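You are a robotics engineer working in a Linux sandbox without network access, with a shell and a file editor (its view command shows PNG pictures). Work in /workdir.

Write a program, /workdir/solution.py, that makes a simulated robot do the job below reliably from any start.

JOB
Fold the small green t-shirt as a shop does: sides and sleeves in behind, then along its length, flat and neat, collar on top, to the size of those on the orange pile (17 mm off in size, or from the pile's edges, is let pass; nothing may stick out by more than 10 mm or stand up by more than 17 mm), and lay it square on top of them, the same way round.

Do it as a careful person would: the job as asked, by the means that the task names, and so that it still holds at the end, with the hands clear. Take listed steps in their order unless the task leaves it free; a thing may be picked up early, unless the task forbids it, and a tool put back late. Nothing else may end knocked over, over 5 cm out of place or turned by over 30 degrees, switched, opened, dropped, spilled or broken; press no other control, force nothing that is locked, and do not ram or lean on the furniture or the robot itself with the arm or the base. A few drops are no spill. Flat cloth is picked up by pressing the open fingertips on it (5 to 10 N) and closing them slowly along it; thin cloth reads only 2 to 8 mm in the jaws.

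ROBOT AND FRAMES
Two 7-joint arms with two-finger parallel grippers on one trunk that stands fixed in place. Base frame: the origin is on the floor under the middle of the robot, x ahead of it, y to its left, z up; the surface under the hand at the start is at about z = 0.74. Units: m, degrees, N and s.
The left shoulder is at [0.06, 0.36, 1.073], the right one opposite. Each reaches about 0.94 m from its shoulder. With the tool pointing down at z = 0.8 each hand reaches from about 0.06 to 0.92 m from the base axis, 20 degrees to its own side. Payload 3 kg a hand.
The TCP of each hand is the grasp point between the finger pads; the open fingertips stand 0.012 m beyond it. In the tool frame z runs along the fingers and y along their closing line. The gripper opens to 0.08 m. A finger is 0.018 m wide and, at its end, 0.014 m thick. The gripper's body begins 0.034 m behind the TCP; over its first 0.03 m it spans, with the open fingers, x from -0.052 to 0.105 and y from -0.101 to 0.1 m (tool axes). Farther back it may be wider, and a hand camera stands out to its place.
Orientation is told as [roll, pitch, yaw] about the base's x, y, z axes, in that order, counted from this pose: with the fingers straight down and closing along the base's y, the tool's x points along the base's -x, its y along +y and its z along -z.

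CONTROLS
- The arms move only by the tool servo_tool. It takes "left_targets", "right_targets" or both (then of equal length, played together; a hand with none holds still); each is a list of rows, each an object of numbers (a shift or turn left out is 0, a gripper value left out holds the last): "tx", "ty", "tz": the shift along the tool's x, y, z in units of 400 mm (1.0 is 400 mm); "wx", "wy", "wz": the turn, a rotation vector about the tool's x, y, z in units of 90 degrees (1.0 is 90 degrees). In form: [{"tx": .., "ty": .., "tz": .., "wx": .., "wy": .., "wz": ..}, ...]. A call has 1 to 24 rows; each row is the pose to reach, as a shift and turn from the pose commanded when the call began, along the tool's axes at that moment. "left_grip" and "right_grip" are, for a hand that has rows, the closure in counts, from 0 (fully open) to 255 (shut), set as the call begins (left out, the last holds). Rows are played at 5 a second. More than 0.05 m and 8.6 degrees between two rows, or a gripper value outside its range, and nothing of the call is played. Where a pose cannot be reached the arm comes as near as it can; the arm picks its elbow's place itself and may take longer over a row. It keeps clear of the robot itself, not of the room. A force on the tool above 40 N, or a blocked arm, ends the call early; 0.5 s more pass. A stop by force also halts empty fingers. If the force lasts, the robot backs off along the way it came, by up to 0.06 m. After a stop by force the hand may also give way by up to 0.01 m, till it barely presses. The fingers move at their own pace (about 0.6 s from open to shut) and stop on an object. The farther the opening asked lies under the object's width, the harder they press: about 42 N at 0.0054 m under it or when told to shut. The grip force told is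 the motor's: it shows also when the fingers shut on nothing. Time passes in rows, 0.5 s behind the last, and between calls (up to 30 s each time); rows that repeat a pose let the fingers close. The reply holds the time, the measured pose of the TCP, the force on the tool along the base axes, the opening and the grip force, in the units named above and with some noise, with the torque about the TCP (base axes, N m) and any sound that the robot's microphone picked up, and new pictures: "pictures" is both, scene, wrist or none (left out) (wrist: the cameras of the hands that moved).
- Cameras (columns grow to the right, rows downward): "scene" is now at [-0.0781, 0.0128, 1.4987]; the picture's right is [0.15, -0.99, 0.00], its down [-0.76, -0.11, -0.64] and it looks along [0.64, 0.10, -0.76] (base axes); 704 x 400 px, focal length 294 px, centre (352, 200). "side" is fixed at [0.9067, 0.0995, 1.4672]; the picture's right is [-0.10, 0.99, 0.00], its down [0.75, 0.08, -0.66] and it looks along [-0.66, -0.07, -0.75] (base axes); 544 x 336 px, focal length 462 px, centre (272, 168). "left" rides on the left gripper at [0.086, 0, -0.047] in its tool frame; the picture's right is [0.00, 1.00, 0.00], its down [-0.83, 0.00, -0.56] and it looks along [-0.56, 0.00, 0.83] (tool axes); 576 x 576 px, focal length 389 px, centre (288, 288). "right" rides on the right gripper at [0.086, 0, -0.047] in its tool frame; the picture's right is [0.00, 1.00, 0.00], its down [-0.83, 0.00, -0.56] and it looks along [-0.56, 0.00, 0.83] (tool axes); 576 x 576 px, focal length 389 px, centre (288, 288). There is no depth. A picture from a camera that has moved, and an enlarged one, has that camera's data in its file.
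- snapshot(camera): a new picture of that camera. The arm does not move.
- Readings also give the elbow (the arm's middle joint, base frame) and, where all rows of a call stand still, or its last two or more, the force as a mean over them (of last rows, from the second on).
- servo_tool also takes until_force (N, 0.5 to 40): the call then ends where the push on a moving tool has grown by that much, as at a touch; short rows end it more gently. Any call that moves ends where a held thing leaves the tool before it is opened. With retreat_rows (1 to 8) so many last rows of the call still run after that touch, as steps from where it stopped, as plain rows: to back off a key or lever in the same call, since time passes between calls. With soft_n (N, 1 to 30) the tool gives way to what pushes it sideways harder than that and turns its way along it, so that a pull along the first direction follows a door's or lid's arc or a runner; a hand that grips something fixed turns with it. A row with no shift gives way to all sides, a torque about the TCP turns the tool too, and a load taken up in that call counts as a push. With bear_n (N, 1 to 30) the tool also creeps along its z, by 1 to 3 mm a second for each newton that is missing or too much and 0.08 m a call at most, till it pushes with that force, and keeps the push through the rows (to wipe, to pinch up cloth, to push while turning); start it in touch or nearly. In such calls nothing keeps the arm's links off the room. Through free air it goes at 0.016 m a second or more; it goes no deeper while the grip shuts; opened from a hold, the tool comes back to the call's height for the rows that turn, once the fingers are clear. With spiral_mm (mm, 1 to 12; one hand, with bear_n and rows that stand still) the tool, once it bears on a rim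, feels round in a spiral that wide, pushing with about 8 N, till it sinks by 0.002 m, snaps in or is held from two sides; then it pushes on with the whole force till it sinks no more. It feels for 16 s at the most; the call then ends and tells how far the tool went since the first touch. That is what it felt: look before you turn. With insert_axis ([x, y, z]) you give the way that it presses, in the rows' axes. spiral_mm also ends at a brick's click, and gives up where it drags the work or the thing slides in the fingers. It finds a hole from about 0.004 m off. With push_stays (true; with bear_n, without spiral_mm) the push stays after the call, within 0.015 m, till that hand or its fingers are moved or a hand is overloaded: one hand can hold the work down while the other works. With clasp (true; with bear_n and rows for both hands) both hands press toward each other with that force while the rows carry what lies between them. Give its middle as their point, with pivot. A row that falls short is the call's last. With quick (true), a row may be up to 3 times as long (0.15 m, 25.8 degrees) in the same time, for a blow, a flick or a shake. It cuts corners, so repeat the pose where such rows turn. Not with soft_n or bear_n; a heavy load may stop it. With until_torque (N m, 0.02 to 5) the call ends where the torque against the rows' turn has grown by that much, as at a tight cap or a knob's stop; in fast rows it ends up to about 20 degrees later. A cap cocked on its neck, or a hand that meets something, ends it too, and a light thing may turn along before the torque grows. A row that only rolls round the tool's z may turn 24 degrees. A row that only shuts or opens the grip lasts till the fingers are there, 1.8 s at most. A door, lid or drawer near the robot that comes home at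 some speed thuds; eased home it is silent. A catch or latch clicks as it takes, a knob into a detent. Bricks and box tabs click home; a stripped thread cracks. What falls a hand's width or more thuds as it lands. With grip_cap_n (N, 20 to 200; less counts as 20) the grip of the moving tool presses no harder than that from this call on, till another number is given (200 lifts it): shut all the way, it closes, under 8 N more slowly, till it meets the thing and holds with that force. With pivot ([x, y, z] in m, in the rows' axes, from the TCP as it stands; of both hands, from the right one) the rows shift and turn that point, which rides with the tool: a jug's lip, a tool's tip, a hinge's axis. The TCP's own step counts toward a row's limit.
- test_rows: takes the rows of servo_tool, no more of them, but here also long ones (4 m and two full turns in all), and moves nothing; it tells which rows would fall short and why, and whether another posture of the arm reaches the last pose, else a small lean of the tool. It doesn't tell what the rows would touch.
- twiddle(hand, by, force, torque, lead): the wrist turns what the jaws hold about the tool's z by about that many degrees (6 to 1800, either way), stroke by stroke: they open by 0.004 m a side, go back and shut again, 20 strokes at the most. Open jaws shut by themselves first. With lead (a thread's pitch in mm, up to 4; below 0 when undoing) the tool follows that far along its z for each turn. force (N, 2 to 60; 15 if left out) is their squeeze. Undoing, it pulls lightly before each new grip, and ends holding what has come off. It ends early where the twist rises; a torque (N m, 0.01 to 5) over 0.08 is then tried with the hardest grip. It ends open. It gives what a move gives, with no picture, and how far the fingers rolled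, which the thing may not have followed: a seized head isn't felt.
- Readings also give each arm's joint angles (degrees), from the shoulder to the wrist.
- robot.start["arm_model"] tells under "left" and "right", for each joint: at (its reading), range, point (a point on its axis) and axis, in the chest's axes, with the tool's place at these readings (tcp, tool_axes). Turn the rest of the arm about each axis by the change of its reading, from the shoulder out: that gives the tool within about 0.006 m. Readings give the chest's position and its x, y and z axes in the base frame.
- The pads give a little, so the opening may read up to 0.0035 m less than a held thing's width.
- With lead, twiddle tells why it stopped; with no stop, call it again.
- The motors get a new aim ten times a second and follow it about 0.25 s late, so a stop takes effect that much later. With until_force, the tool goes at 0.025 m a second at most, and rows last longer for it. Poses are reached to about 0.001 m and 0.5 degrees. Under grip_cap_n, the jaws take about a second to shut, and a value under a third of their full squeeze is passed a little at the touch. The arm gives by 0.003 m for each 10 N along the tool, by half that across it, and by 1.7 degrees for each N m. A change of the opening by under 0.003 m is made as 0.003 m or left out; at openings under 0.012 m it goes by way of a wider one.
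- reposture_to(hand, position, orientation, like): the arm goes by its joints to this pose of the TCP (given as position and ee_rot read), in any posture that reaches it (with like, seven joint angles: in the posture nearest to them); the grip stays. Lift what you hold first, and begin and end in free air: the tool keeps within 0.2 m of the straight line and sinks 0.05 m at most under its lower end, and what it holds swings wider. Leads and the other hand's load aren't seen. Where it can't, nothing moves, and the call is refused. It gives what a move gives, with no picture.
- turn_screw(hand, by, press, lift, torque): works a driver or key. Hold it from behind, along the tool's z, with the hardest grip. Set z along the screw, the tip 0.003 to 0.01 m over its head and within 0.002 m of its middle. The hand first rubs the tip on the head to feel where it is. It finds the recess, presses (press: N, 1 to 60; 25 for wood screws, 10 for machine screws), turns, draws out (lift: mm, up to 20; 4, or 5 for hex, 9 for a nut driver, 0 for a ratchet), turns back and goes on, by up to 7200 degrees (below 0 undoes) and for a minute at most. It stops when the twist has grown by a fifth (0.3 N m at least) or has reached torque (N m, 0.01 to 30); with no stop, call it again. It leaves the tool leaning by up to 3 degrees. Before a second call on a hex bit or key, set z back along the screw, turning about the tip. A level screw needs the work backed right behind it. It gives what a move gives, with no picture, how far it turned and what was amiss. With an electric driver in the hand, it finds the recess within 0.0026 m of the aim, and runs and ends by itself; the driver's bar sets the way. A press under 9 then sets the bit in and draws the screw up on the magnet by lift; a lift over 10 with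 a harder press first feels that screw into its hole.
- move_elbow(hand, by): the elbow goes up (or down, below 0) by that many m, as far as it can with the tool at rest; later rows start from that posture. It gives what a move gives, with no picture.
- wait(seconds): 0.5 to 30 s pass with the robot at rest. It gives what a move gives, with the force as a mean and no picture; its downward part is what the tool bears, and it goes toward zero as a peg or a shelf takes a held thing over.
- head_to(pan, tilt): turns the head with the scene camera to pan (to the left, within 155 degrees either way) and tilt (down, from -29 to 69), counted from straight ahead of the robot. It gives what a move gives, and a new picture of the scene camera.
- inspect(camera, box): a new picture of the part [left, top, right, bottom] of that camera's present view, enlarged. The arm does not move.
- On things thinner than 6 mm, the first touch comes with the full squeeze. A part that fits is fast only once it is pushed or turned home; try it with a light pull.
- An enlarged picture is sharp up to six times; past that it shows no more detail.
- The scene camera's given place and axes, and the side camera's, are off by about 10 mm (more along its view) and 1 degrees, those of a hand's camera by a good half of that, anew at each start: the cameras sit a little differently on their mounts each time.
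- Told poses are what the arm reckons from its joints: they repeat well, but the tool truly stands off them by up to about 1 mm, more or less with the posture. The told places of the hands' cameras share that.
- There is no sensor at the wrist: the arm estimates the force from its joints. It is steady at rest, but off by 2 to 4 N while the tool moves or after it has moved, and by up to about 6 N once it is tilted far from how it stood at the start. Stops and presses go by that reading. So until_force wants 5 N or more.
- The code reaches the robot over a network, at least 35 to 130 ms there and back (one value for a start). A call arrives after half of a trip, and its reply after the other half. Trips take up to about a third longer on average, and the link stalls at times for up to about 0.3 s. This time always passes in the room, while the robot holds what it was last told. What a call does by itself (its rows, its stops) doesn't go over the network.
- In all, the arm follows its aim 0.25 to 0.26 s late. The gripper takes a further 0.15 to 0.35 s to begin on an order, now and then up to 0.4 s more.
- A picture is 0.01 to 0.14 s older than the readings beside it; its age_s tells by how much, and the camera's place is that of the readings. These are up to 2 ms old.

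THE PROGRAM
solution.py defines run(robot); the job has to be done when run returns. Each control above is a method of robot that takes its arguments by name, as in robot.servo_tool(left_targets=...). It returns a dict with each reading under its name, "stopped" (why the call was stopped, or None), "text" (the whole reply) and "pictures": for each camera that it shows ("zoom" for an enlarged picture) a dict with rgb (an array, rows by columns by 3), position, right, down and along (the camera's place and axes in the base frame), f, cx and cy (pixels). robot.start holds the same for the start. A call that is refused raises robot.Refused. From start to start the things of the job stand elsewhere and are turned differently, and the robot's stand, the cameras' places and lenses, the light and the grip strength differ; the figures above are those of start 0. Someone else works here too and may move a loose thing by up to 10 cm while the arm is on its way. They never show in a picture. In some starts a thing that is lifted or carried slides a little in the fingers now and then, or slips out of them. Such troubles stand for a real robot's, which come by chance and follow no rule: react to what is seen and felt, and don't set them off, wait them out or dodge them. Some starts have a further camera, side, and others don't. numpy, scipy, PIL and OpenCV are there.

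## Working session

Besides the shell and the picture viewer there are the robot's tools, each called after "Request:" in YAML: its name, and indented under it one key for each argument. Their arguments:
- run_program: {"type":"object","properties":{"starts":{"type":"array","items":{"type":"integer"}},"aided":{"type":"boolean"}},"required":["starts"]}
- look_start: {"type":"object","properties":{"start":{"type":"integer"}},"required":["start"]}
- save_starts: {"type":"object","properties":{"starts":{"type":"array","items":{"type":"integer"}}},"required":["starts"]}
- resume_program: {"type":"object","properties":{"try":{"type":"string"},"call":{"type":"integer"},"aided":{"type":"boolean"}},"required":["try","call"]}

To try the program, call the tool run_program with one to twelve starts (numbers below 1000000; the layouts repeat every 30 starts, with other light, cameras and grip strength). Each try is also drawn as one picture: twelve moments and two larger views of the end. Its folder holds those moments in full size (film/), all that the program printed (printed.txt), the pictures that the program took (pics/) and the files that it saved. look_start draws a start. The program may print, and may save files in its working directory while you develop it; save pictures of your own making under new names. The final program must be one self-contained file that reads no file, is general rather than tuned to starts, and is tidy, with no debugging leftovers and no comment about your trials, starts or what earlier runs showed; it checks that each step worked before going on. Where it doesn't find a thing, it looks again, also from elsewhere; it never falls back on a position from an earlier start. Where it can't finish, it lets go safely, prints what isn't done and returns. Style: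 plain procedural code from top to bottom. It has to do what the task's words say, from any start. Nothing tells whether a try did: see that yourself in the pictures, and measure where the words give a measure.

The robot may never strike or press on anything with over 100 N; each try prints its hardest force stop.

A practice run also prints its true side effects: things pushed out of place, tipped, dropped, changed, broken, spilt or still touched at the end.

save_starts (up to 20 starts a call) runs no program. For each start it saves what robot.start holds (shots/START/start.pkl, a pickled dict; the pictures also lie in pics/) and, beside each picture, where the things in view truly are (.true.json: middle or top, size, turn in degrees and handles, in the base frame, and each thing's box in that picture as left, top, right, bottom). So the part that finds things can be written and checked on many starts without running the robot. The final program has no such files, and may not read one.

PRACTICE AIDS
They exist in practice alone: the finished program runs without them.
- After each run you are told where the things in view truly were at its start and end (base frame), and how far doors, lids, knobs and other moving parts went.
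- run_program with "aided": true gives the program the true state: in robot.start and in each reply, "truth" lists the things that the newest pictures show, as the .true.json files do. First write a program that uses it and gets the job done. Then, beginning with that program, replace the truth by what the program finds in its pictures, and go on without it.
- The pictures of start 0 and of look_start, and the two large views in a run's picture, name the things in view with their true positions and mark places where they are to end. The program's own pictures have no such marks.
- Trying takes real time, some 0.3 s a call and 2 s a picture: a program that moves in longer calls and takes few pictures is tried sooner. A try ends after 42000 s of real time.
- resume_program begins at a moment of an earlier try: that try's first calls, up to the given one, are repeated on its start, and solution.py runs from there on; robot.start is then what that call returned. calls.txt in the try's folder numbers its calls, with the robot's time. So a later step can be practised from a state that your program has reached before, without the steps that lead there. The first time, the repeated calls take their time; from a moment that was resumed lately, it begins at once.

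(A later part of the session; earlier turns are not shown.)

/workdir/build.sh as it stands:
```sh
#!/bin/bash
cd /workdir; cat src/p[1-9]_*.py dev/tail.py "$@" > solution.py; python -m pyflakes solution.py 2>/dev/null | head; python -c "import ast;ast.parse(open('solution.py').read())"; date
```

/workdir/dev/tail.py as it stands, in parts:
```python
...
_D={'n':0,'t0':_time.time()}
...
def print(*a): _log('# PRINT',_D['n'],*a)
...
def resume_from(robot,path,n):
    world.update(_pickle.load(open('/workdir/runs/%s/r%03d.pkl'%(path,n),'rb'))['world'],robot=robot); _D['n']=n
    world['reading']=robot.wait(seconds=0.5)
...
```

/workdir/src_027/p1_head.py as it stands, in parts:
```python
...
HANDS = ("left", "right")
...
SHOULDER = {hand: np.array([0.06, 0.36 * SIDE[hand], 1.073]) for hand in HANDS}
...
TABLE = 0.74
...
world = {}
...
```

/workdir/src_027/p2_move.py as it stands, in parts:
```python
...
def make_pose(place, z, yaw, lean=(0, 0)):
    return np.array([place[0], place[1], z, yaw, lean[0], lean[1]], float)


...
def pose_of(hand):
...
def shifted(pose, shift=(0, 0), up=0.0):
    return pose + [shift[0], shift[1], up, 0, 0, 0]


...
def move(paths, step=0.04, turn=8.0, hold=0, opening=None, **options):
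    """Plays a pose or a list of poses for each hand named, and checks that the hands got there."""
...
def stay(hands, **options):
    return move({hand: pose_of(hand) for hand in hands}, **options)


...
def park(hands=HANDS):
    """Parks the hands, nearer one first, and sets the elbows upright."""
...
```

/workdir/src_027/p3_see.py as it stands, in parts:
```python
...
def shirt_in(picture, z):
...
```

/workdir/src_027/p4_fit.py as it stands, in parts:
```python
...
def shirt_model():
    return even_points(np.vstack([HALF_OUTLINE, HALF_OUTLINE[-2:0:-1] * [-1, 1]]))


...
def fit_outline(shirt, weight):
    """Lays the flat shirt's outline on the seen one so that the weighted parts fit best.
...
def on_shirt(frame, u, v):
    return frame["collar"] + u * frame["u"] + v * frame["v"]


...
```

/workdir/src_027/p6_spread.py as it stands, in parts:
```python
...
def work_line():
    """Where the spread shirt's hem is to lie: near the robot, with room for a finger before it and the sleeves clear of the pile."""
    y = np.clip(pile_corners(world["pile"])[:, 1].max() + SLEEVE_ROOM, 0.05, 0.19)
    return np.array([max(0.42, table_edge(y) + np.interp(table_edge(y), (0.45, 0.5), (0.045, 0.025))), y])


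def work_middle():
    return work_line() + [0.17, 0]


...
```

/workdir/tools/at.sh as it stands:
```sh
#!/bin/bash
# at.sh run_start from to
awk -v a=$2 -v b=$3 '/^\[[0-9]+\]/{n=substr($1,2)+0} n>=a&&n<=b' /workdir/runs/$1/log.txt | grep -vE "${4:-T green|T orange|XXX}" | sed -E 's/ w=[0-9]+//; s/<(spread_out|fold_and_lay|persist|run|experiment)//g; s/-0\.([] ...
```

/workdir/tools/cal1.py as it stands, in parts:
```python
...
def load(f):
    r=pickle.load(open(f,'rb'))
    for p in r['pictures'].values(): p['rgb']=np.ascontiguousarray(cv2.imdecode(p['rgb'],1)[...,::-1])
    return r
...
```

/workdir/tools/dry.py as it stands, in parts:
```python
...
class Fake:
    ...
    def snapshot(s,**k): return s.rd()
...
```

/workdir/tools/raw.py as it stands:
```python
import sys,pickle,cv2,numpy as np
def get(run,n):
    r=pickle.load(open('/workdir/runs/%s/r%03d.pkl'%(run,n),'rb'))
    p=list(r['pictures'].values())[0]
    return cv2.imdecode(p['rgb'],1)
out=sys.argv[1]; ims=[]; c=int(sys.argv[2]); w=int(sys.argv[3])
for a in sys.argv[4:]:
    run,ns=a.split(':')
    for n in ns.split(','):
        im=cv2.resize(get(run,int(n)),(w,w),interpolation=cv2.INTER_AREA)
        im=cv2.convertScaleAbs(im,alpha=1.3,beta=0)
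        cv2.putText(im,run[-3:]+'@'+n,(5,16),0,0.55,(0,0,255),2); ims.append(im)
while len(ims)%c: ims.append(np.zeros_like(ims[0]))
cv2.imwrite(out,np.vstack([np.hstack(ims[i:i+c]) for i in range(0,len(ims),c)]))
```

```bash
cd /workdir && cat tools/off.py; cat > /tmp/sh.py <<'E'
import sys; sys.path.insert(0,'/workdir/tools')
exec(open('/workdir/tools/off.py').read())
def trace(*a): pass
for d in sorted(glob.glob('/workdir/runs/02[4-7]_start*')):
    log=open(d+'/log.txt').read()
    for m in re.finditer(r'^# (\d+) look ends (\S+) (\S+) (\S+)',log,re.M):
        n=int(m.group(1))
        if float(m.group(4))<0.75: continue
        r=load(d+'/r%03d.pkl'%n); world.update(r['world'])
        if world['edge'][0]<0.39: continue
        h,p=list(r['pictures'].items())[0]; p['mount']=world['mount'][h]
        s=shirt_in(p,TABLE+0.005); u,v=np.abs(shirt_model()[0]).T
        fr=fit_outline(s,(v < 0.2) * np.where(u < 0.075, 2.5, np.where(u < 0.135, 1.0, 0.3)))
        sp=sorted([on_shirt(fr,0.145*k,0.068) for k in(1,-1)],key=lambda p:-p[1])
        print(d[-12:],n,work_line().round(2),[q.round(2) for q in sp],[round(np.linalg.norm(q-SHOULDER[h][:2]),3) for q,h in zip(sp,HANDS)],'near %.3f'%(s['points'][:,0].min()-world['edge'][0]),'OUT' if '# PRINT %d Spreading the shirt: the cloth lies out'%n in log else '')
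E
python /tmp/sh.py
```

```text
# offline access to the program's functions with a logged world
import sys,glob,pickle,re; sys.path.insert(0,'/workdir/tools')
from sheet import load,ortho,mont
exec(''.join(open(f).read() for f in sorted(glob.glob('/workdir/src/p[1-9]_*.py'))))
def trace(*a): print(*[np.round(x,3) if isinstance(x,(float,np.ndarray)) else x for x in a])
def at(run,n):
    r=load('/workdir/runs/%s/r%03d.pkl'%(run,n)); world.update(r['world']); h,p=list(r['pictures'].items())[0]
    return dict(p,mount=world['mount'].get(h,np.zeros(6)))
024_start126 65 [0.46 0.05] [array([0.71, 0.06]), array([ 0.55, -0.18])] [np.float64(0.721), np.float64(0.522)] near -0.016 
024_start131 61 [0.47 0.13] [array([0.72, 0.14]), array([ 0.56, -0.1 ])] [np.float64(0.696), np.float64(0.561)] near -0.002 
024_start134 61 [0.54 0.05] [array([0.83, 0.07]), array([ 0.65, -0.15])] [np.float64(0.826), np.float64(0.628)] near 0.006 
024_start139 61 [0.47 0.05] [array([0.72, 0.09]), array([ 0.55, -0.15])] [np.float64(0.71), np.float64(0.535)] near 0.010 
024_start146 157 [0.46 0.17] [array([0.68, 0.22]), array([ 0.5 , -0.01])] [np.float64(0.636), np.float64(0.562)] near 0.010 
025_start158 65 [0.47 0.05] [array([0.73, 0.05]), array([ 0.54, -0.17])] [np.float64(0.735), np.float64(0.515)] near -0.009 
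025_start158 306 [0.47 0.05] [array([0.7 , 0.02]), array([ 0.49, -0.18])] [np.float64(0.722), np.float64(0.466)] near 0.010 
025_start158 492 [0.47 0.05] [array([0.68, 0.09]), array([ 0.51, -0.14])] [np.float64(0.679), np.float64(0.501)] near 0.011 
025_start159 63 [0.46 0.05] [array([0.73, 0.07]), array([ 0.54, -0.15])] [np.float64(0.727), np.float64(0.527)] near 0.006 
025_start159 127 [0.46 0.05] [array([0.55, 0.27]), array([0.73, 0.03])] [np.float64(0.502), np.float64(0.773)] near 0.008 
025_start160 184 [0.46 0.05] [array([0.55, 0.28]), array([0.71, 0.04])] [np.float64(0.497), np.float64(0.762)] near -0.011 
025_start161 61 [0.46 0.13] [array([0.72, 0.16]), array([ 0.55, -0.08])] [np.float64(0.687), np.float64(0.566)] near 0.005 
025_start161 423 [0.46 0.13] [array([0.68, 0.09]), array([ 0.46, -0.11])] [np.float64(0.678), np.float64(0.476)] near 0.006 
025_start164 63 [0.54 0.05] [array([0.82, 0.06]), array([ 0.64, -0.16])] [np.float64(0.817), np.float64(0.611)] near -0.010 
026_start188 65 [0.46 0.05] [array([0.77, 0.06]), array([ 0.58, -0.16])] [np.float64(0.772), np.float64(0.556)] near 0.030 
026_start188 258 [0.46 0.05] [array([0.49, 0.27]), array([0.7 , 0.08])] [np.float64(0.441), np.float64(0.777)] near 0.027 
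026_start194 63 [0.54 0.05] [array([0.82, 0.06]), array([ 0.65, -0.18])] [np.float64(0.82), np.float64(0.616)] near -0.002 
026_start194 197 [0.54 0.05] [array([0.8 , 0.09]), array([ 0.64, -0.15])] [np.float64(0.789), np.float64(0.612)] near 0.026 
026_start205 63 [0.46 0.05] [array([0.74, 0.06]), array([ 0.57, -0.17])] [np.float64(0.745), np.float64(0.542)] near 0.028 
026_start205 183 [0.46 0.05] [array([0.53, 0.24]), array([0.74, 0.03])] [np.float64(0.49), np.float64(0.789)] near 0.037 
026_start206 83 [0.46 0.17] [array([0.75, 0.19]), array([ 0.58, -0.04])] [np.float64(0.711), np.float64(0.608)] near 0.038 
026_start206 158 [0.46 0.17] [array([0.7 , 0.16]), array([ 0.51, -0.05])] [np.float64(0.672), np.float64(0.542)] near 0.028 
026_start206 211 [0.46 0.17] [array([0.69, 0.14]), array([ 0.48, -0.06])] [np.float64(0.662), np.float64(0.516)] near 0.034 
026_start206 261 [0.46 0.17] [array([0.7 , 0.17]), array([ 0.51, -0.05])] [np.float64(0.673), np.float64(0.547)] near 0.040 
026_start206 313 [0.46 0.17] [array([0.7 , 0.14]), array([ 0.48, -0.05])] [np.float64(0.677), np.float64(0.526)] near 0.040 
026_start209 59 [0.47 0.1 ] [array([0.73, 0.11]), array([ 0.57, -0.13])] [np.float64(0.711), np.float64(0.562)] near 0.025 
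026_start209 277 [0.47 0.1 ] [array([0.5 , 0.35]), array([0.7 , 0.14])] [np.float64(0.442), np.float64(0.815)] near 0.020 
027_start218 63 [0.46 0.05] [array([0.72, 0.08]), array([ 0.58, -0.18])] [np.float64(0.722), np.float64(0.554)] near 0.028 
027_start224 61 [0.54 0.05] [array([0.82, 0.07]), array([ 0.65, -0.17])] [np.float64(0.813), np.float64(0.622)] near -0.001 
027_start224 217 [0.54 0.05] [array([0.66, 0.28]), array([0.83, 0.04])] [np.float64(0.609), np.float64(0.87)] near 0.015 OUT
027_start224 333 [0.54 0.05] [array([0.57, 0.25]), array([0.77, 0.04])] [np.float64(0.525), np.float64(0.82)] near 0.014 
027_start254 61 [0.55 0.05] [array([0.82, 0.06]), array([ 0.64, -0.16])] [np.float64(0.818), np.float64(0.615)] near 0.001 
027_start254 194 [0.55 0.05] [array([0.66, 0.27]), array([0.84, 0.04])] [np.float64(0.607), np.float64(0.873)] near 0.010 OUT
027_start254 232 [0.55 0.05] [array([0.65, 0.27]), array([0.83, 0.03])] [np.float64(0.6), np.float64(0.862)] near 0.015 OUT
027_start254 268 [0.55 0.05] [array([0.83, 0.08]), array([ 0.65, -0.14])] [np.float64(0.819), np.float64(0.625)] near 0.012 
027_start254 529 [0.55 0.05] [array([0.65, 0.25]), array([0.83, 0.03])] [np.float64(0.596), np.float64(0.865)] near 0.018 OUT
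027_start266 164 [0.46 0.17] [array([0.57, 0.35]), array([0.76, 0.13])] [np.float64(0.512), np.float64(0.852)] near 0.029 OUT
027_start266 250 [0.46 0.17] [array([0.5 , 0.36]), array([0.74, 0.2 ])] [np.float64(0.442), np.float64(0.877)] near 0.014 OUT
027_start266 359 [0.46 0.17] [array([0.76, 0.2 ]), array([ 0.59, -0.04])] [np.float64(0.715), np.float64(0.618)] near 0.048 
```

```bash
cd /workdir && cat > dev/x8.py <<'E'
def experiment(robot):
    resume_from(robot,'027_start236',110); _D['n']=121
    world['yaw']={'left':6,'right':0}
    def pics():
        robot.snapshot(camera='left'); robot.snapshot(camera='scene')
    def feel():
        stay(HANDS,opening=0); trace('feel',[world['reading'][h+'_grip_width'] for h in HANDS])
    pics()
    feel()
    stay(HANDS,opening=0.03)
    move({h:shifted(pose_of(h),up=0.1) for h in HANDS})
    pics()
    p=pose_of('left')
    move({'left':[shifted(p,up=u) for u in (0.12,0.12,0,0,0.12,0.12,0,0)]},step=0.14,quick=True)
    pics()
    move({'left':[shifted(p,(0,u)) for u in (0.1,0.1,-0.04,-0.04,0.1,0.1,0,0)]},step=0.145,quick=True)
    pics()
    feel()
    stay(HANDS,opening=0.03)
    move({'right':shifted(pose_of('right'),(0.03,0.22),0)})
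    move({'right':shifted(pose_of('right'),up=-0.12)})
    move({'right':shifted(pose_of('right'),up=-0.04)},step=0.01,until_force=10)
    stay(['right'], hold=2, bear_n=7, push_stays=True)
    move({'left':shifted(pose_of('left'),up=0.15)},step=0.01,until_force=8)
    pics()
E
./build.sh dev/x8.py; python tools/raw.py /tmp/a.png 3 576 027_start236:110,123,129
```

```text
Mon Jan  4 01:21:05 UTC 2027
```

View /tmp/a.png

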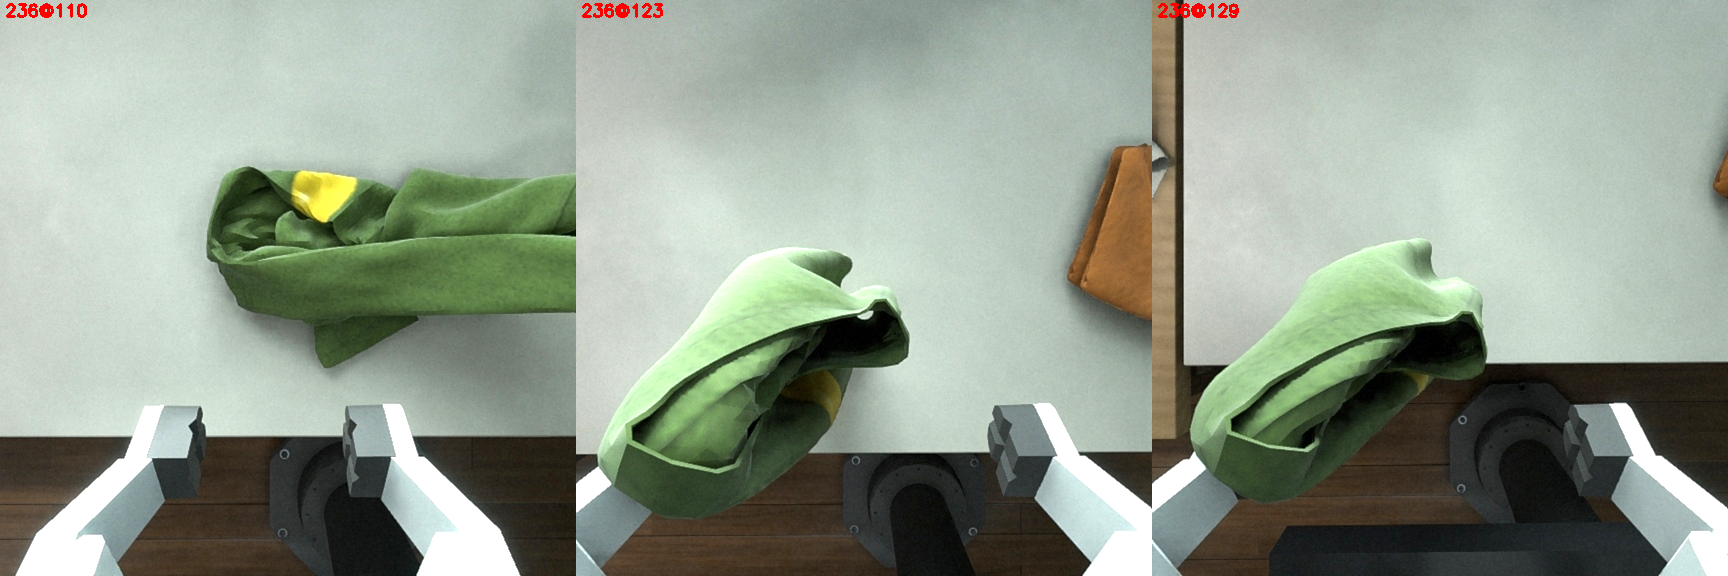

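Request:
resume_program:
  try: "027_start236"
  call: 121
  aided: true

```text
start 236: the program ran to its end; ended at 240 s after 23 calls; force stops 0; side effects: baking tee is still touched; picture: runs/028_start236/film.png
truly, at the start (base frame, m): small green t-shirt middle [0.702, -0.003, 0.766], its own corners (two of the hem, then the upper outer ends) [[0.721, -0.007, 0.741], [0.679, 0.045, 0.741], [0.653, 0.078, 0.745], [0.778, -0.067, 0.741]], the middle of its top edge [0.686, 0.111, 0.741], 24% lying open; folded orange t-shirt middle [0.713, -0.231, 0.771], turned -110.0 degrees; folded orange t-shirt middle [0.723, -0.228, 0.75], turned -113.0 degrees
truly, at the end (base frame, m): small green t-shirt middle [0.497, 0.324, 0.859], its own corners (two of the hem, then the upper outer ends) [[0.566, 0.188, 0.745], [0.547, 0.173, 0.742], [0.512, 0.445, 0.776], [0.492, 0.336, 0.935]], the middle of its top edge [0.465, 0.4, 1.022], 36% lying open
```

```bash
cd /workdir && tools/at.sh 028_start236 120 150 'T orange|    q' | cut -c1-200; ls runs/028_start236/*.pkl; python - <<'E'
import pickle,glob,cv2,numpy as np
ims=[]
for f in sorted(glob.glob('/workdir/runs/028_start236/r*.pkl')):
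    r=pickle.load(open(f,'rb')); c,p=list(r['pictures'].items())[0]; im=cv2.imdecode(p['rgb'],1)
    if c=='scene': im=im[20:320,130:430]
    ims.append(cv2.resize(im,(380,380)))
cv2.imwrite('/tmp/a.png',np.vstack([np.hstack(ims[0::2]),np.hstack(ims[1::2])]))
E
```

```text
[122] t=216.2 pics<<module><_run_code 
    T green [[0.635,0.025,0.745],[0.614,0.014,0.742],[0.647,0.305,0.746],[0.481,0.331,0.792]] neck [0.444,0.365,0.778] top 0.834 corners [[0.438,0.366],[0.488,-0.052],[0.763,0.104],[0.515,0.403]]
[123] t=216.2 pics<<module><_run_code 
    T green [[0.635,0.025,0.745],[0.614,0.014,0.742],[0.647,0.305,0.746],[0.481,0.331,0.792]] neck [0.444,0.365,0.778] top 0.834 corners [[0.438,0.366],[0.488,-0.052],[0.763,0.104],[0.515,0.403]]
[124] t=217.5 stay<feel l:[0.4774,0.3885,0.8176][0,0,6] F[-1,-1,-1] w0.0018 r:[0.4748,-0.0497,0.8197][0,0,0] F[1,-1,0] w0.0 
    T green [[0.631,0.03,0.745],[0.61,0.019,0.742],[0.647,0.309,0.743],[0.48,0.339,0.792]] neck [0.446,0.374,0.779] top 0.835 corners [[0.439,0.377],[0.482,-0.044],[0.761,0.107],[0.515,0.405]]
# 124 feel [0.0018,0]
[125] t=218.7 stay<<module> l:[0.4774,0.3885,0.8175][0,0,6] F[-1,0,-1] w0.0299 r:[0.4748,-0.0498,0.8197][0,0,0] F[1,-1,0] w0.0299 
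    T green [[0.631,0.03,0.745],[0.61,0.019,0.742],[0.647,0.309,0.743],[0.468,0.334,0.78]] neck [0.444,0.368,0.775] top 0.833 corners [[0.437,0.376],[0.482,-0.044],[0.761,0.107],[0.513,0.403]]
[126] t=219.8 experiment<<module><_run_code l:[0.4776,0.3894,0.9177][0,0,6] F[-1,-2,-2] w0.0299 r:[0.4753,-0.0497,0.9195][0,0,0] F[1,-2,0] w0.0299 
    T green [[0.61,0.068,0.745],[0.589,0.057,0.742],[0.639,0.337,0.743],[0.502,0.344,0.854]] neck [0.467,0.383,0.87] top 0.932 corners [[0.466,0.416],[0.462,-0.004],[0.742,0.141],[0.532,0.412]]
[127] t=219.8 pics<<module><_run_code 
    T green [[0.61,0.068,0.745],[0.589,0.057,0.742],[0.639,0.337,0.743],[0.502,0.344,0.855]] neck [0.467,0.383,0.87] top 0.932 corners [[0.466,0.415],[0.462,-0.004],[0.742,0.141],[0.532,0.411]]
[128] t=219.8 pics<<module><_run_code 
    T green [[0.61,0.068,0.745],[0.589,0.057,0.742],[0.639,0.337,0.743],[0.502,0.343,0.855]] neck [0.467,0.383,0.87] top 0.932 corners [[0.466,0.415],[0.462,-0.004],[0.742,0.141],[0.532,0.411]]
[129] t=222.4 experiment<<module><_run_code l:[0.478,0.3888,0.9183][0,0,6] F[-1,0,-1] w0.0299 r:[0.4746,-0.0488,0.9204][0,0,0] F[1,1,2] w0.0299 
    T green [[0.567,0.187,0.745],[0.547,0.172,0.742],[0.52,0.449,0.757],[0.487,0.345,0.795]] neck [0.466,0.404,0.876] top 0.93 corners [[0.401,0.327],[0.42,0.106],[0.697,0.263],[0.511,0.458]]
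[130] t=222.4 pics<<module><_run_code 
    T green [[0.567,0.187,0.745],[0.547,0.172,0.742],[0.52,0.449,0.757],[0.487,0.345,0.794]] neck [0.465,0.403,0.876] top 0.93 corners [[0.401,0.327],[0.42,0.106],[0.697,0.263],[0.511,0.458]]
[131] t=222.4 pics<<module><_run_code 
    T green [[0.567,0.187,0.745],[0.547,0.172,0.742],[0.52,0.449,0.757],[0.487,0.344,0.794]] neck [0.466,0.403,0.876] top 0.93 corners [[0.401,0.327],[0.42,0.106],[0.697,0.263],[0.511,0.458]]
[132] t=224.7 experiment<<module><_run_code l:[0.4771,0.3899,0.917][0,-1,6] F[0,0,-2] w0.0299 r:[0.4751,-0.0499,0.9196][0,0,0] F[1,1,0] w0.0299 
    T green [[0.567,0.186,0.745],[0.547,0.172,0.742],[0.518,0.456,0.756],[0.485,0.365,0.783]] neck [0.47,0.409,0.878] top 0.929 corners [[0.389,0.332],[0.417,0.109],[0.697,0.263],[0.517,0.463]]
[133] t=224.7 pics<<module><_run_code 
    T green [[0.567,0.186,0.745],[0.547,0.172,0.742],[0.518,0.456,0.756],[0.484,0.365,0.783]] neck [0.469,0.411,0.878] top 0.929 corners [[0.389,0.332],[0.417,0.109],[0.697,0.263],[0.517,0.463]]
[134] t=224.7 pics<<module><_run_code 
    T green [[0.567,0.186,0.745],[0.547,0.172,0.742],[0.518,0.456,0.756],[0.483,0.365,0.783]] neck [0.467,0.411,0.879] top 0.929 corners [[0.389,0.332],[0.417,0.109],[0.697,0.263],[0.517,0.463]]
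[135] t=225.9 stay<feel l:[0.4772,0.3896,0.9169][0,-1,6] F[0,0,-1] w0.0018 r:[0.4751,-0.0494,0.9197][0,0,0] F[1,0,1] w0.0 
    T green [[0.567,0.186,0.745],[0.547,0.172,0.742],[0.518,0.456,0.756],[0.484,0.366,0.783]] neck [0.467,0.418,0.876] top 0.93 corners [[0.388,0.332],[0.417,0.109],[0.697,0.263],[0.517,0.463]]
# 135 feel [0.0018,0]
[136] t=227.1 stay<<module> l:[0.4772,0.3896,0.9168][0,-1,6] F[0,0,-2] w0.0299 r:[0.475,-0.0494,0.92][0,0,0] F[1,0,-1] w0.0299 
    T green [[0.567,0.186,0.745],[0.547,0.172,0.742],[0.518,0.456,0.756],[0.484,0.365,0.782]] neck [0.469,0.409,0.878] top 0.929 corners [[0.389,0.332],[0.417,0.109],[0.697,0.263],[0.517,0.463]]
[137] t=228.9 experiment<<module><_run_code l:[0.4772,0.3894,0.9169][0,-1,6] F[0,-1,-2] w0.0299 r:[0.5049,0.1695,0.9209][0,0,0] F[1,0,0] w0.0299 
    T green [[0.567,0.186,0.745],[0.547,0.172,0.742],[0.518,0.456,0.756],[0.484,0.365,0.782]] neck [0.469,0.409,0.879] top 0.929 corners [[0.389,0.332],[0.417,0.109],[0.697,0.263],[0.517,0.463]]
[138] t=230.2 experiment<<module><_run_code l:[0.4772,0.3897,0.9168][0,-1,6] F[0,0,-2] w0.0299 r:[0.5055,0.1715,0.7999][0,0,0] F[0,1,2] w0.0299 
    T green [[0.567,0.186,0.745],[0.547,0.172,0.742],[0.518,0.456,0.756],[0.484,0.365,0.782]] neck [0.469,0.409,0.878] top 0.929 corners [[0.389,0.332],[0.417,0.109],[0.697,0.263],[0.517,0.463]]
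[139] t=232.4 experiment<<module><_run_code l:[0.4773,0.3897,0.9168][0,-1,6] F[0,0,-2] w0.0299 r:[0.5052,0.1709,0.7603][0,0,0] F[2,2,1] w0.0299 
    T green [[0.567,0.186,0.745],[0.547,0.172,0.742],[0.518,0.456,0.756],[0.484,0.365,0.782]] neck [0.469,0.409,0.878] top 0.929 corners [[0.389,0.332],[0.417,0.109],[0.697,0.263],[0.517,0.463]]
[140] t=233.5 stay<<module> l:[0.4773,0.3897,0.9168][0,-1,6] F[0,0,-2] w0.0299 r:[0.5056,0.1714,0.7548][0,0,0] F[-1,0,1] w0.0299 
    T green [[0.567,0.187,0.745],[0.547,0.172,0.742],[0.518,0.456,0.756],[0.484,0.365,0.782]] neck [0.469,0.409,0.878] top 0.929 corners [[0.389,0.332],[0.417,0.109],[0.697,0.263],[0.517,0.463]]
[141] t=240.1 experiment<<module><_run_code l:[0.4769,0.3893,1.067][0,-1,6] F[-1,-1,-1] w0.0299 r:[0.5057,0.1719,0.7543][0,0,0] F[2,-1,8] w0.0299 
    T green [[0.566,0.188,0.745],[0.547,0.173,0.742],[0.512,0.44,0.775],[0.491,0.335,0.935]] neck [0.465,0.4,1.022] top 1.081 corners [[0.434,0.397],[0.419,0.11],[0.693,0.273],[0.493,0.447]]
[142] t=240.1 pics<<module><_run_code 
    T green [[0.566,0.188,0.745],[0.547,0.173,0.742],[0.512,0.445,0.776],[0.492,0.336,0.935]] neck [0.465,0.4,1.022] top 1.08 corners [[0.436,0.397],[0.419,0.11],[0.692,0.274],[0.501,0.447]]
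[143] t=240.1 pics<<module><_run_code 
    T green [[0.566,0.188,0.745],[0.547,0.173,0.742],[0.512,0.445,0.776],[0.492,0.336,0.935]] neck [0.465,0.4,1.022] top 1.08 corners [[0.436,0.397],[0.419,0.11],[0.692,0.274],[0.501,0.447]]
# END
runs/028_start236/r122.pkl
runs/028_start236/r123.pkl
runs/028_start236/r127.pkl
runs/028_start236/r128.pkl
runs/028_start236/r130.pkl
runs/028_start236/r131.pkl
runs/028_start236/r133.pkl
runs/028_start236/r134.pkl
runs/028_start236/r142.pkl
runs/028_start236/r143.pkl
```

View /tmp/a.png

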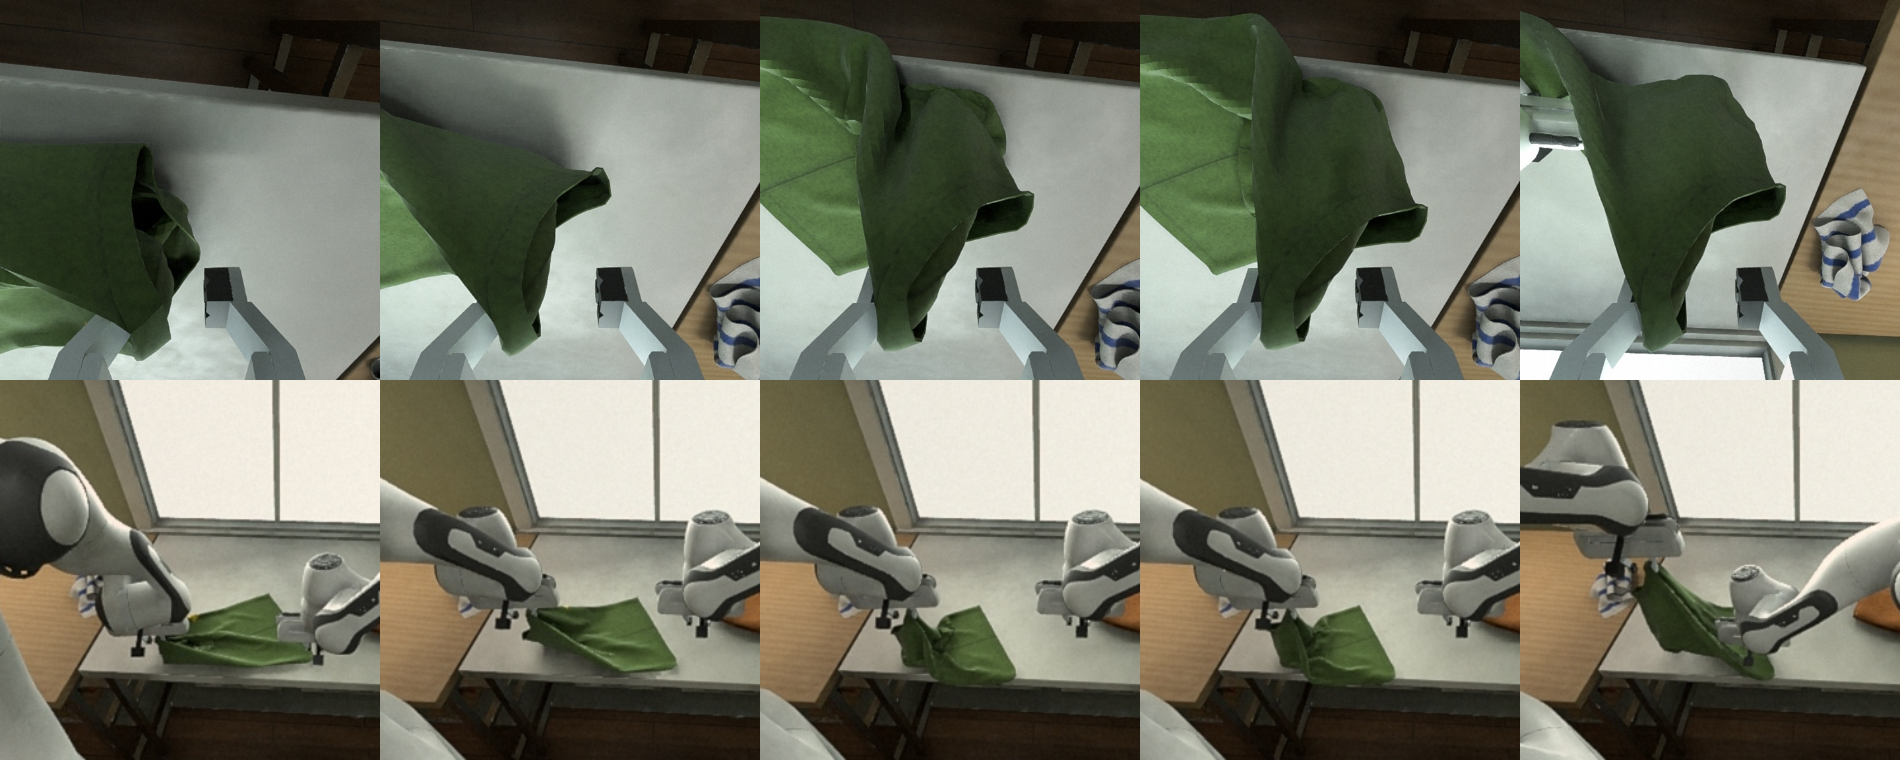

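```bash
cd /workdir && cat > dev/x8.py <<'E'
def experiment(robot):
    resume_from(robot,'027_start236',110); _D['n']=121
    world['yaw']={'left':6,'right':0}
    def pics():
        robot.snapshot(camera='left'); robot.snapshot(camera='scene')
    def feel():
        stay(['left'],opening=0); trace('feel',[world['reading'][h+'_grip_width'] for h in HANDS])
    feel()
    park(['right'])
    hand='left'
    over=make_pose(work_middle(),TABLE+0.22,0)
    move({hand:[shifted(pose_of(hand),up=0.1),over]})
    pics()
    for lean in (-70,70):
        tipped=over+[0,0,0,0,0,lean]
        try:
            move({hand:[tipped,shifted(tipped,up=0.07),tipped]},step=0.08,turn=18,quick=True,opening=0.08)
        except Setback as e: print(e)
        pics()
        move({hand:over},step=0.08,turn=18,quick=True)
        pics()
    feel()
E
./build.sh dev/x8.py; cat > tools/pair.py <<'E'
import pickle,glob,cv2,sys,numpy as np
ims=[]
for f in sorted(glob.glob('/workdir/runs/%s/r*.pkl'%sys.argv[1])):
    r=pickle.load(open(f,'rb')); c,p=list(r['pictures'].items())[0]; im=cv2.imdecode(p['rgb'],1)
    if c=='scene': im=im[20:320,170:470]
    ims.append(cv2.resize(im,(300,300)))
cv2.imwrite('/tmp/a.png',np.vstack([np.hstack(ims[0::2]),np.hstack(ims[1::2])]))
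E
```

```text
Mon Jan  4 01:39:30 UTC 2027
```

Request:
resume_program:
  try: "027_start236"
  call: 121
  aided: true

```text
start 236: the program ran to its end; ended at 233 s after 20 calls; force stops 0; side effects: none; picture: runs/029_start236/film.png
truly, at the start (base frame, m): small green t-shirt middle [0.702, -0.003, 0.766], its own corners (two of the hem, then the upper outer ends) [[0.721, -0.007, 0.741], [0.679, 0.045, 0.741], [0.653, 0.078, 0.745], [0.778, -0.067, 0.741]], the middle of its top edge [0.686, 0.111, 0.741], 24% lying open; folded orange t-shirt middle [0.713, -0.231, 0.771], turned -110.0 degrees; folded orange t-shirt middle [0.723, -0.228, 0.75], turned -113.0 degrees
truly, at the end (base frame, m): small green t-shirt middle [0.604, 0.179, 0.756], its own corners (two of the hem, then the upper outer ends) [[0.607, 0.072, 0.745], [0.586, 0.062, 0.742], [0.645, 0.328, 0.754], [0.614, 0.161, 0.761]], the middle of its top edge [0.68, 0.176, 0.796], 37% lying open
```

```bash
cd /workdir && tools/at.sh 029_start236 120 150 'T orange|    q|pics' | sed -E 's/T green.*neck/neck/; s/corners.*//' | cut -c1-160; python tools/pair.py 029_start236
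```

```text
[122] t=217.3 stay<feel l:[0.4774,0.3885,0.8176][0,0,6] F[-1,-1,-1] w0.0018 r:[0.4749,-0.0497,0.8197][0,0,0] F[1,-2,0] w0.0203 
    neck [0.447,0.374,0.779] top 0.835 
# 122 feel [0.0018,0.0203]
[123] t=219.9 park<<module> l:[0.4775,0.3884,0.8176][0,0,6] F[0,-1,-1] w0.0018 r:[0.4001,-0.5201,1.049][0,0,60] F[1,-1,1] w0.0796 
    neck [0.447,0.374,0.779] top 0.835 
[124] t=220.7 park<<module><_run_code l:[0.4773,0.3886,0.8176][0,0,6] F[0,-2,-1] w0.0018 r:[0.4002,-0.5199,1.05][0,0,60] F[1,-1,1] w0.0796 
    neck [0.447,0.374,0.779] top 0.835 
[125] t=223.3 experiment<<module><_run_code l:[0.6371,0.171,0.96][0,0,0] F[-1,0,0] w0.0018 r:[0.3997,-0.5197,1.05][0,0,60] F[3,0,1] w0.0796 
    neck [0.632,0.201,0.928] top 0.977 
    neck [0.631,0.201,0.928] top 0.977 
    neck [0.63,0.201,0.928] top 0.977 
[128] t=225.2 experiment<<module><_run_code l:[0.635,0.1692,0.9629][-70,0,0] F[2,2,1] w0.0798 r:[0.3994,-0.52,1.05][0,0,60] F[1,-2,2] w0.0796 
    neck [0.632,0.206,0.884] top 0.935 
    neck [0.631,0.206,0.882] top 0.934 
    neck [0.632,0.206,0.88] top 0.932 
[131] t=227.4 experiment<<module><_run_code l:[0.635,0.1714,0.957][0,0,0] F[1,2,0] w0.0798 r:[0.4,-0.5198,1.05][0,0,60] F[2,0,-1] w0.0796 
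    neck [0.68,0.176,0.796] top 0.819 
    neck [0.68,0.176,0.796] top 0.819 
    neck [0.68,0.176,0.796] top 0.818 
[134] t=230.1 experiment<<module><_run_code l:[0.6354,0.1684,0.9605][70,0,0] F[-1,-1,-1] w0.0798 r:[0.4002,-0.5202,1.05][0,0,60] F[3,-1,0] w0.0796 
    neck [0.68,0.176,0.796] top 0.818 
    neck [0.68,0.176,0.796] top 0.818 
    neck [0.68,0.176,0.796] top 0.818 
[137] t=231.5 experiment<<module><_run_code l:[0.6353,0.1698,0.9597][0,0,0] F[-1,-1,-2] w0.0798 r:[0.4002,-0.5202,1.05][0,0,60] F[1,-1,0] w0.0796 
    neck [0.68,0.176,0.796] top 0.818 
    neck [0.68,0.176,0.796] top 0.818 
    neck [0.68,0.176,0.796] top 0.818 
[140] t=233.2 stay<feel l:[0.6361,0.1704,0.9601][0,0,0] F[0,-1,-1] w0.0 r:[0.4001,-0.5201,1.05][0,0,60] F[1,-2,2] w0.0796 
    neck [0.68,0.176,0.796] top 0.818 
# 140 feel [0,0.0796]
# END
```

View /tmp/a.png

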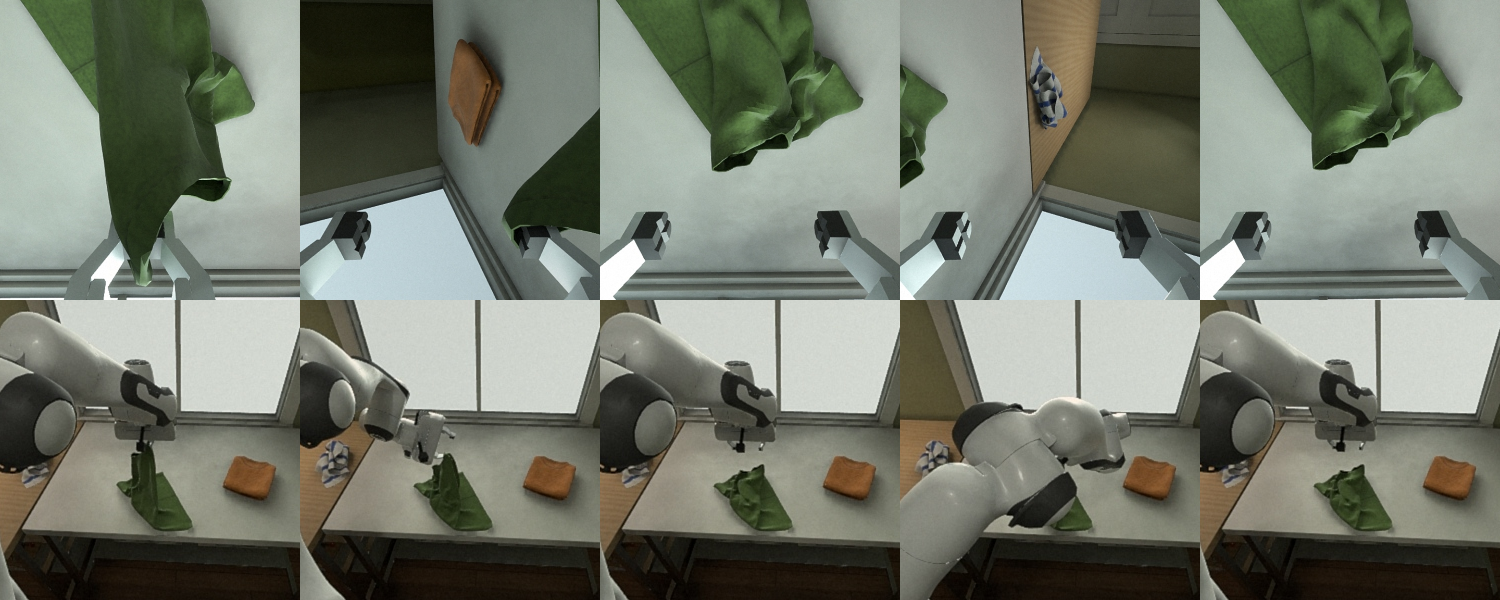

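```bash
cd /workdir && python - <<'E'
exec(open('/workdir/tools/ed.py').read())
import inspect; print(open('/workdir/tools/ed.py').read())
E
```

```text
def sub(f,a,b):
    s=open('/workdir/src/'+f).read(); assert s.count(a)>=1,(f,a); open('/workdir/src/'+f,'w').write(s.replace(a,b))
def between(f,a,b,new):
    s=open('/workdir/src/'+f).read(); i=s.index(a); j=s.index(b,i) if b else len(s); open('/workdir/src/'+f,'w').write(s[:i]+new+s[j:])
```

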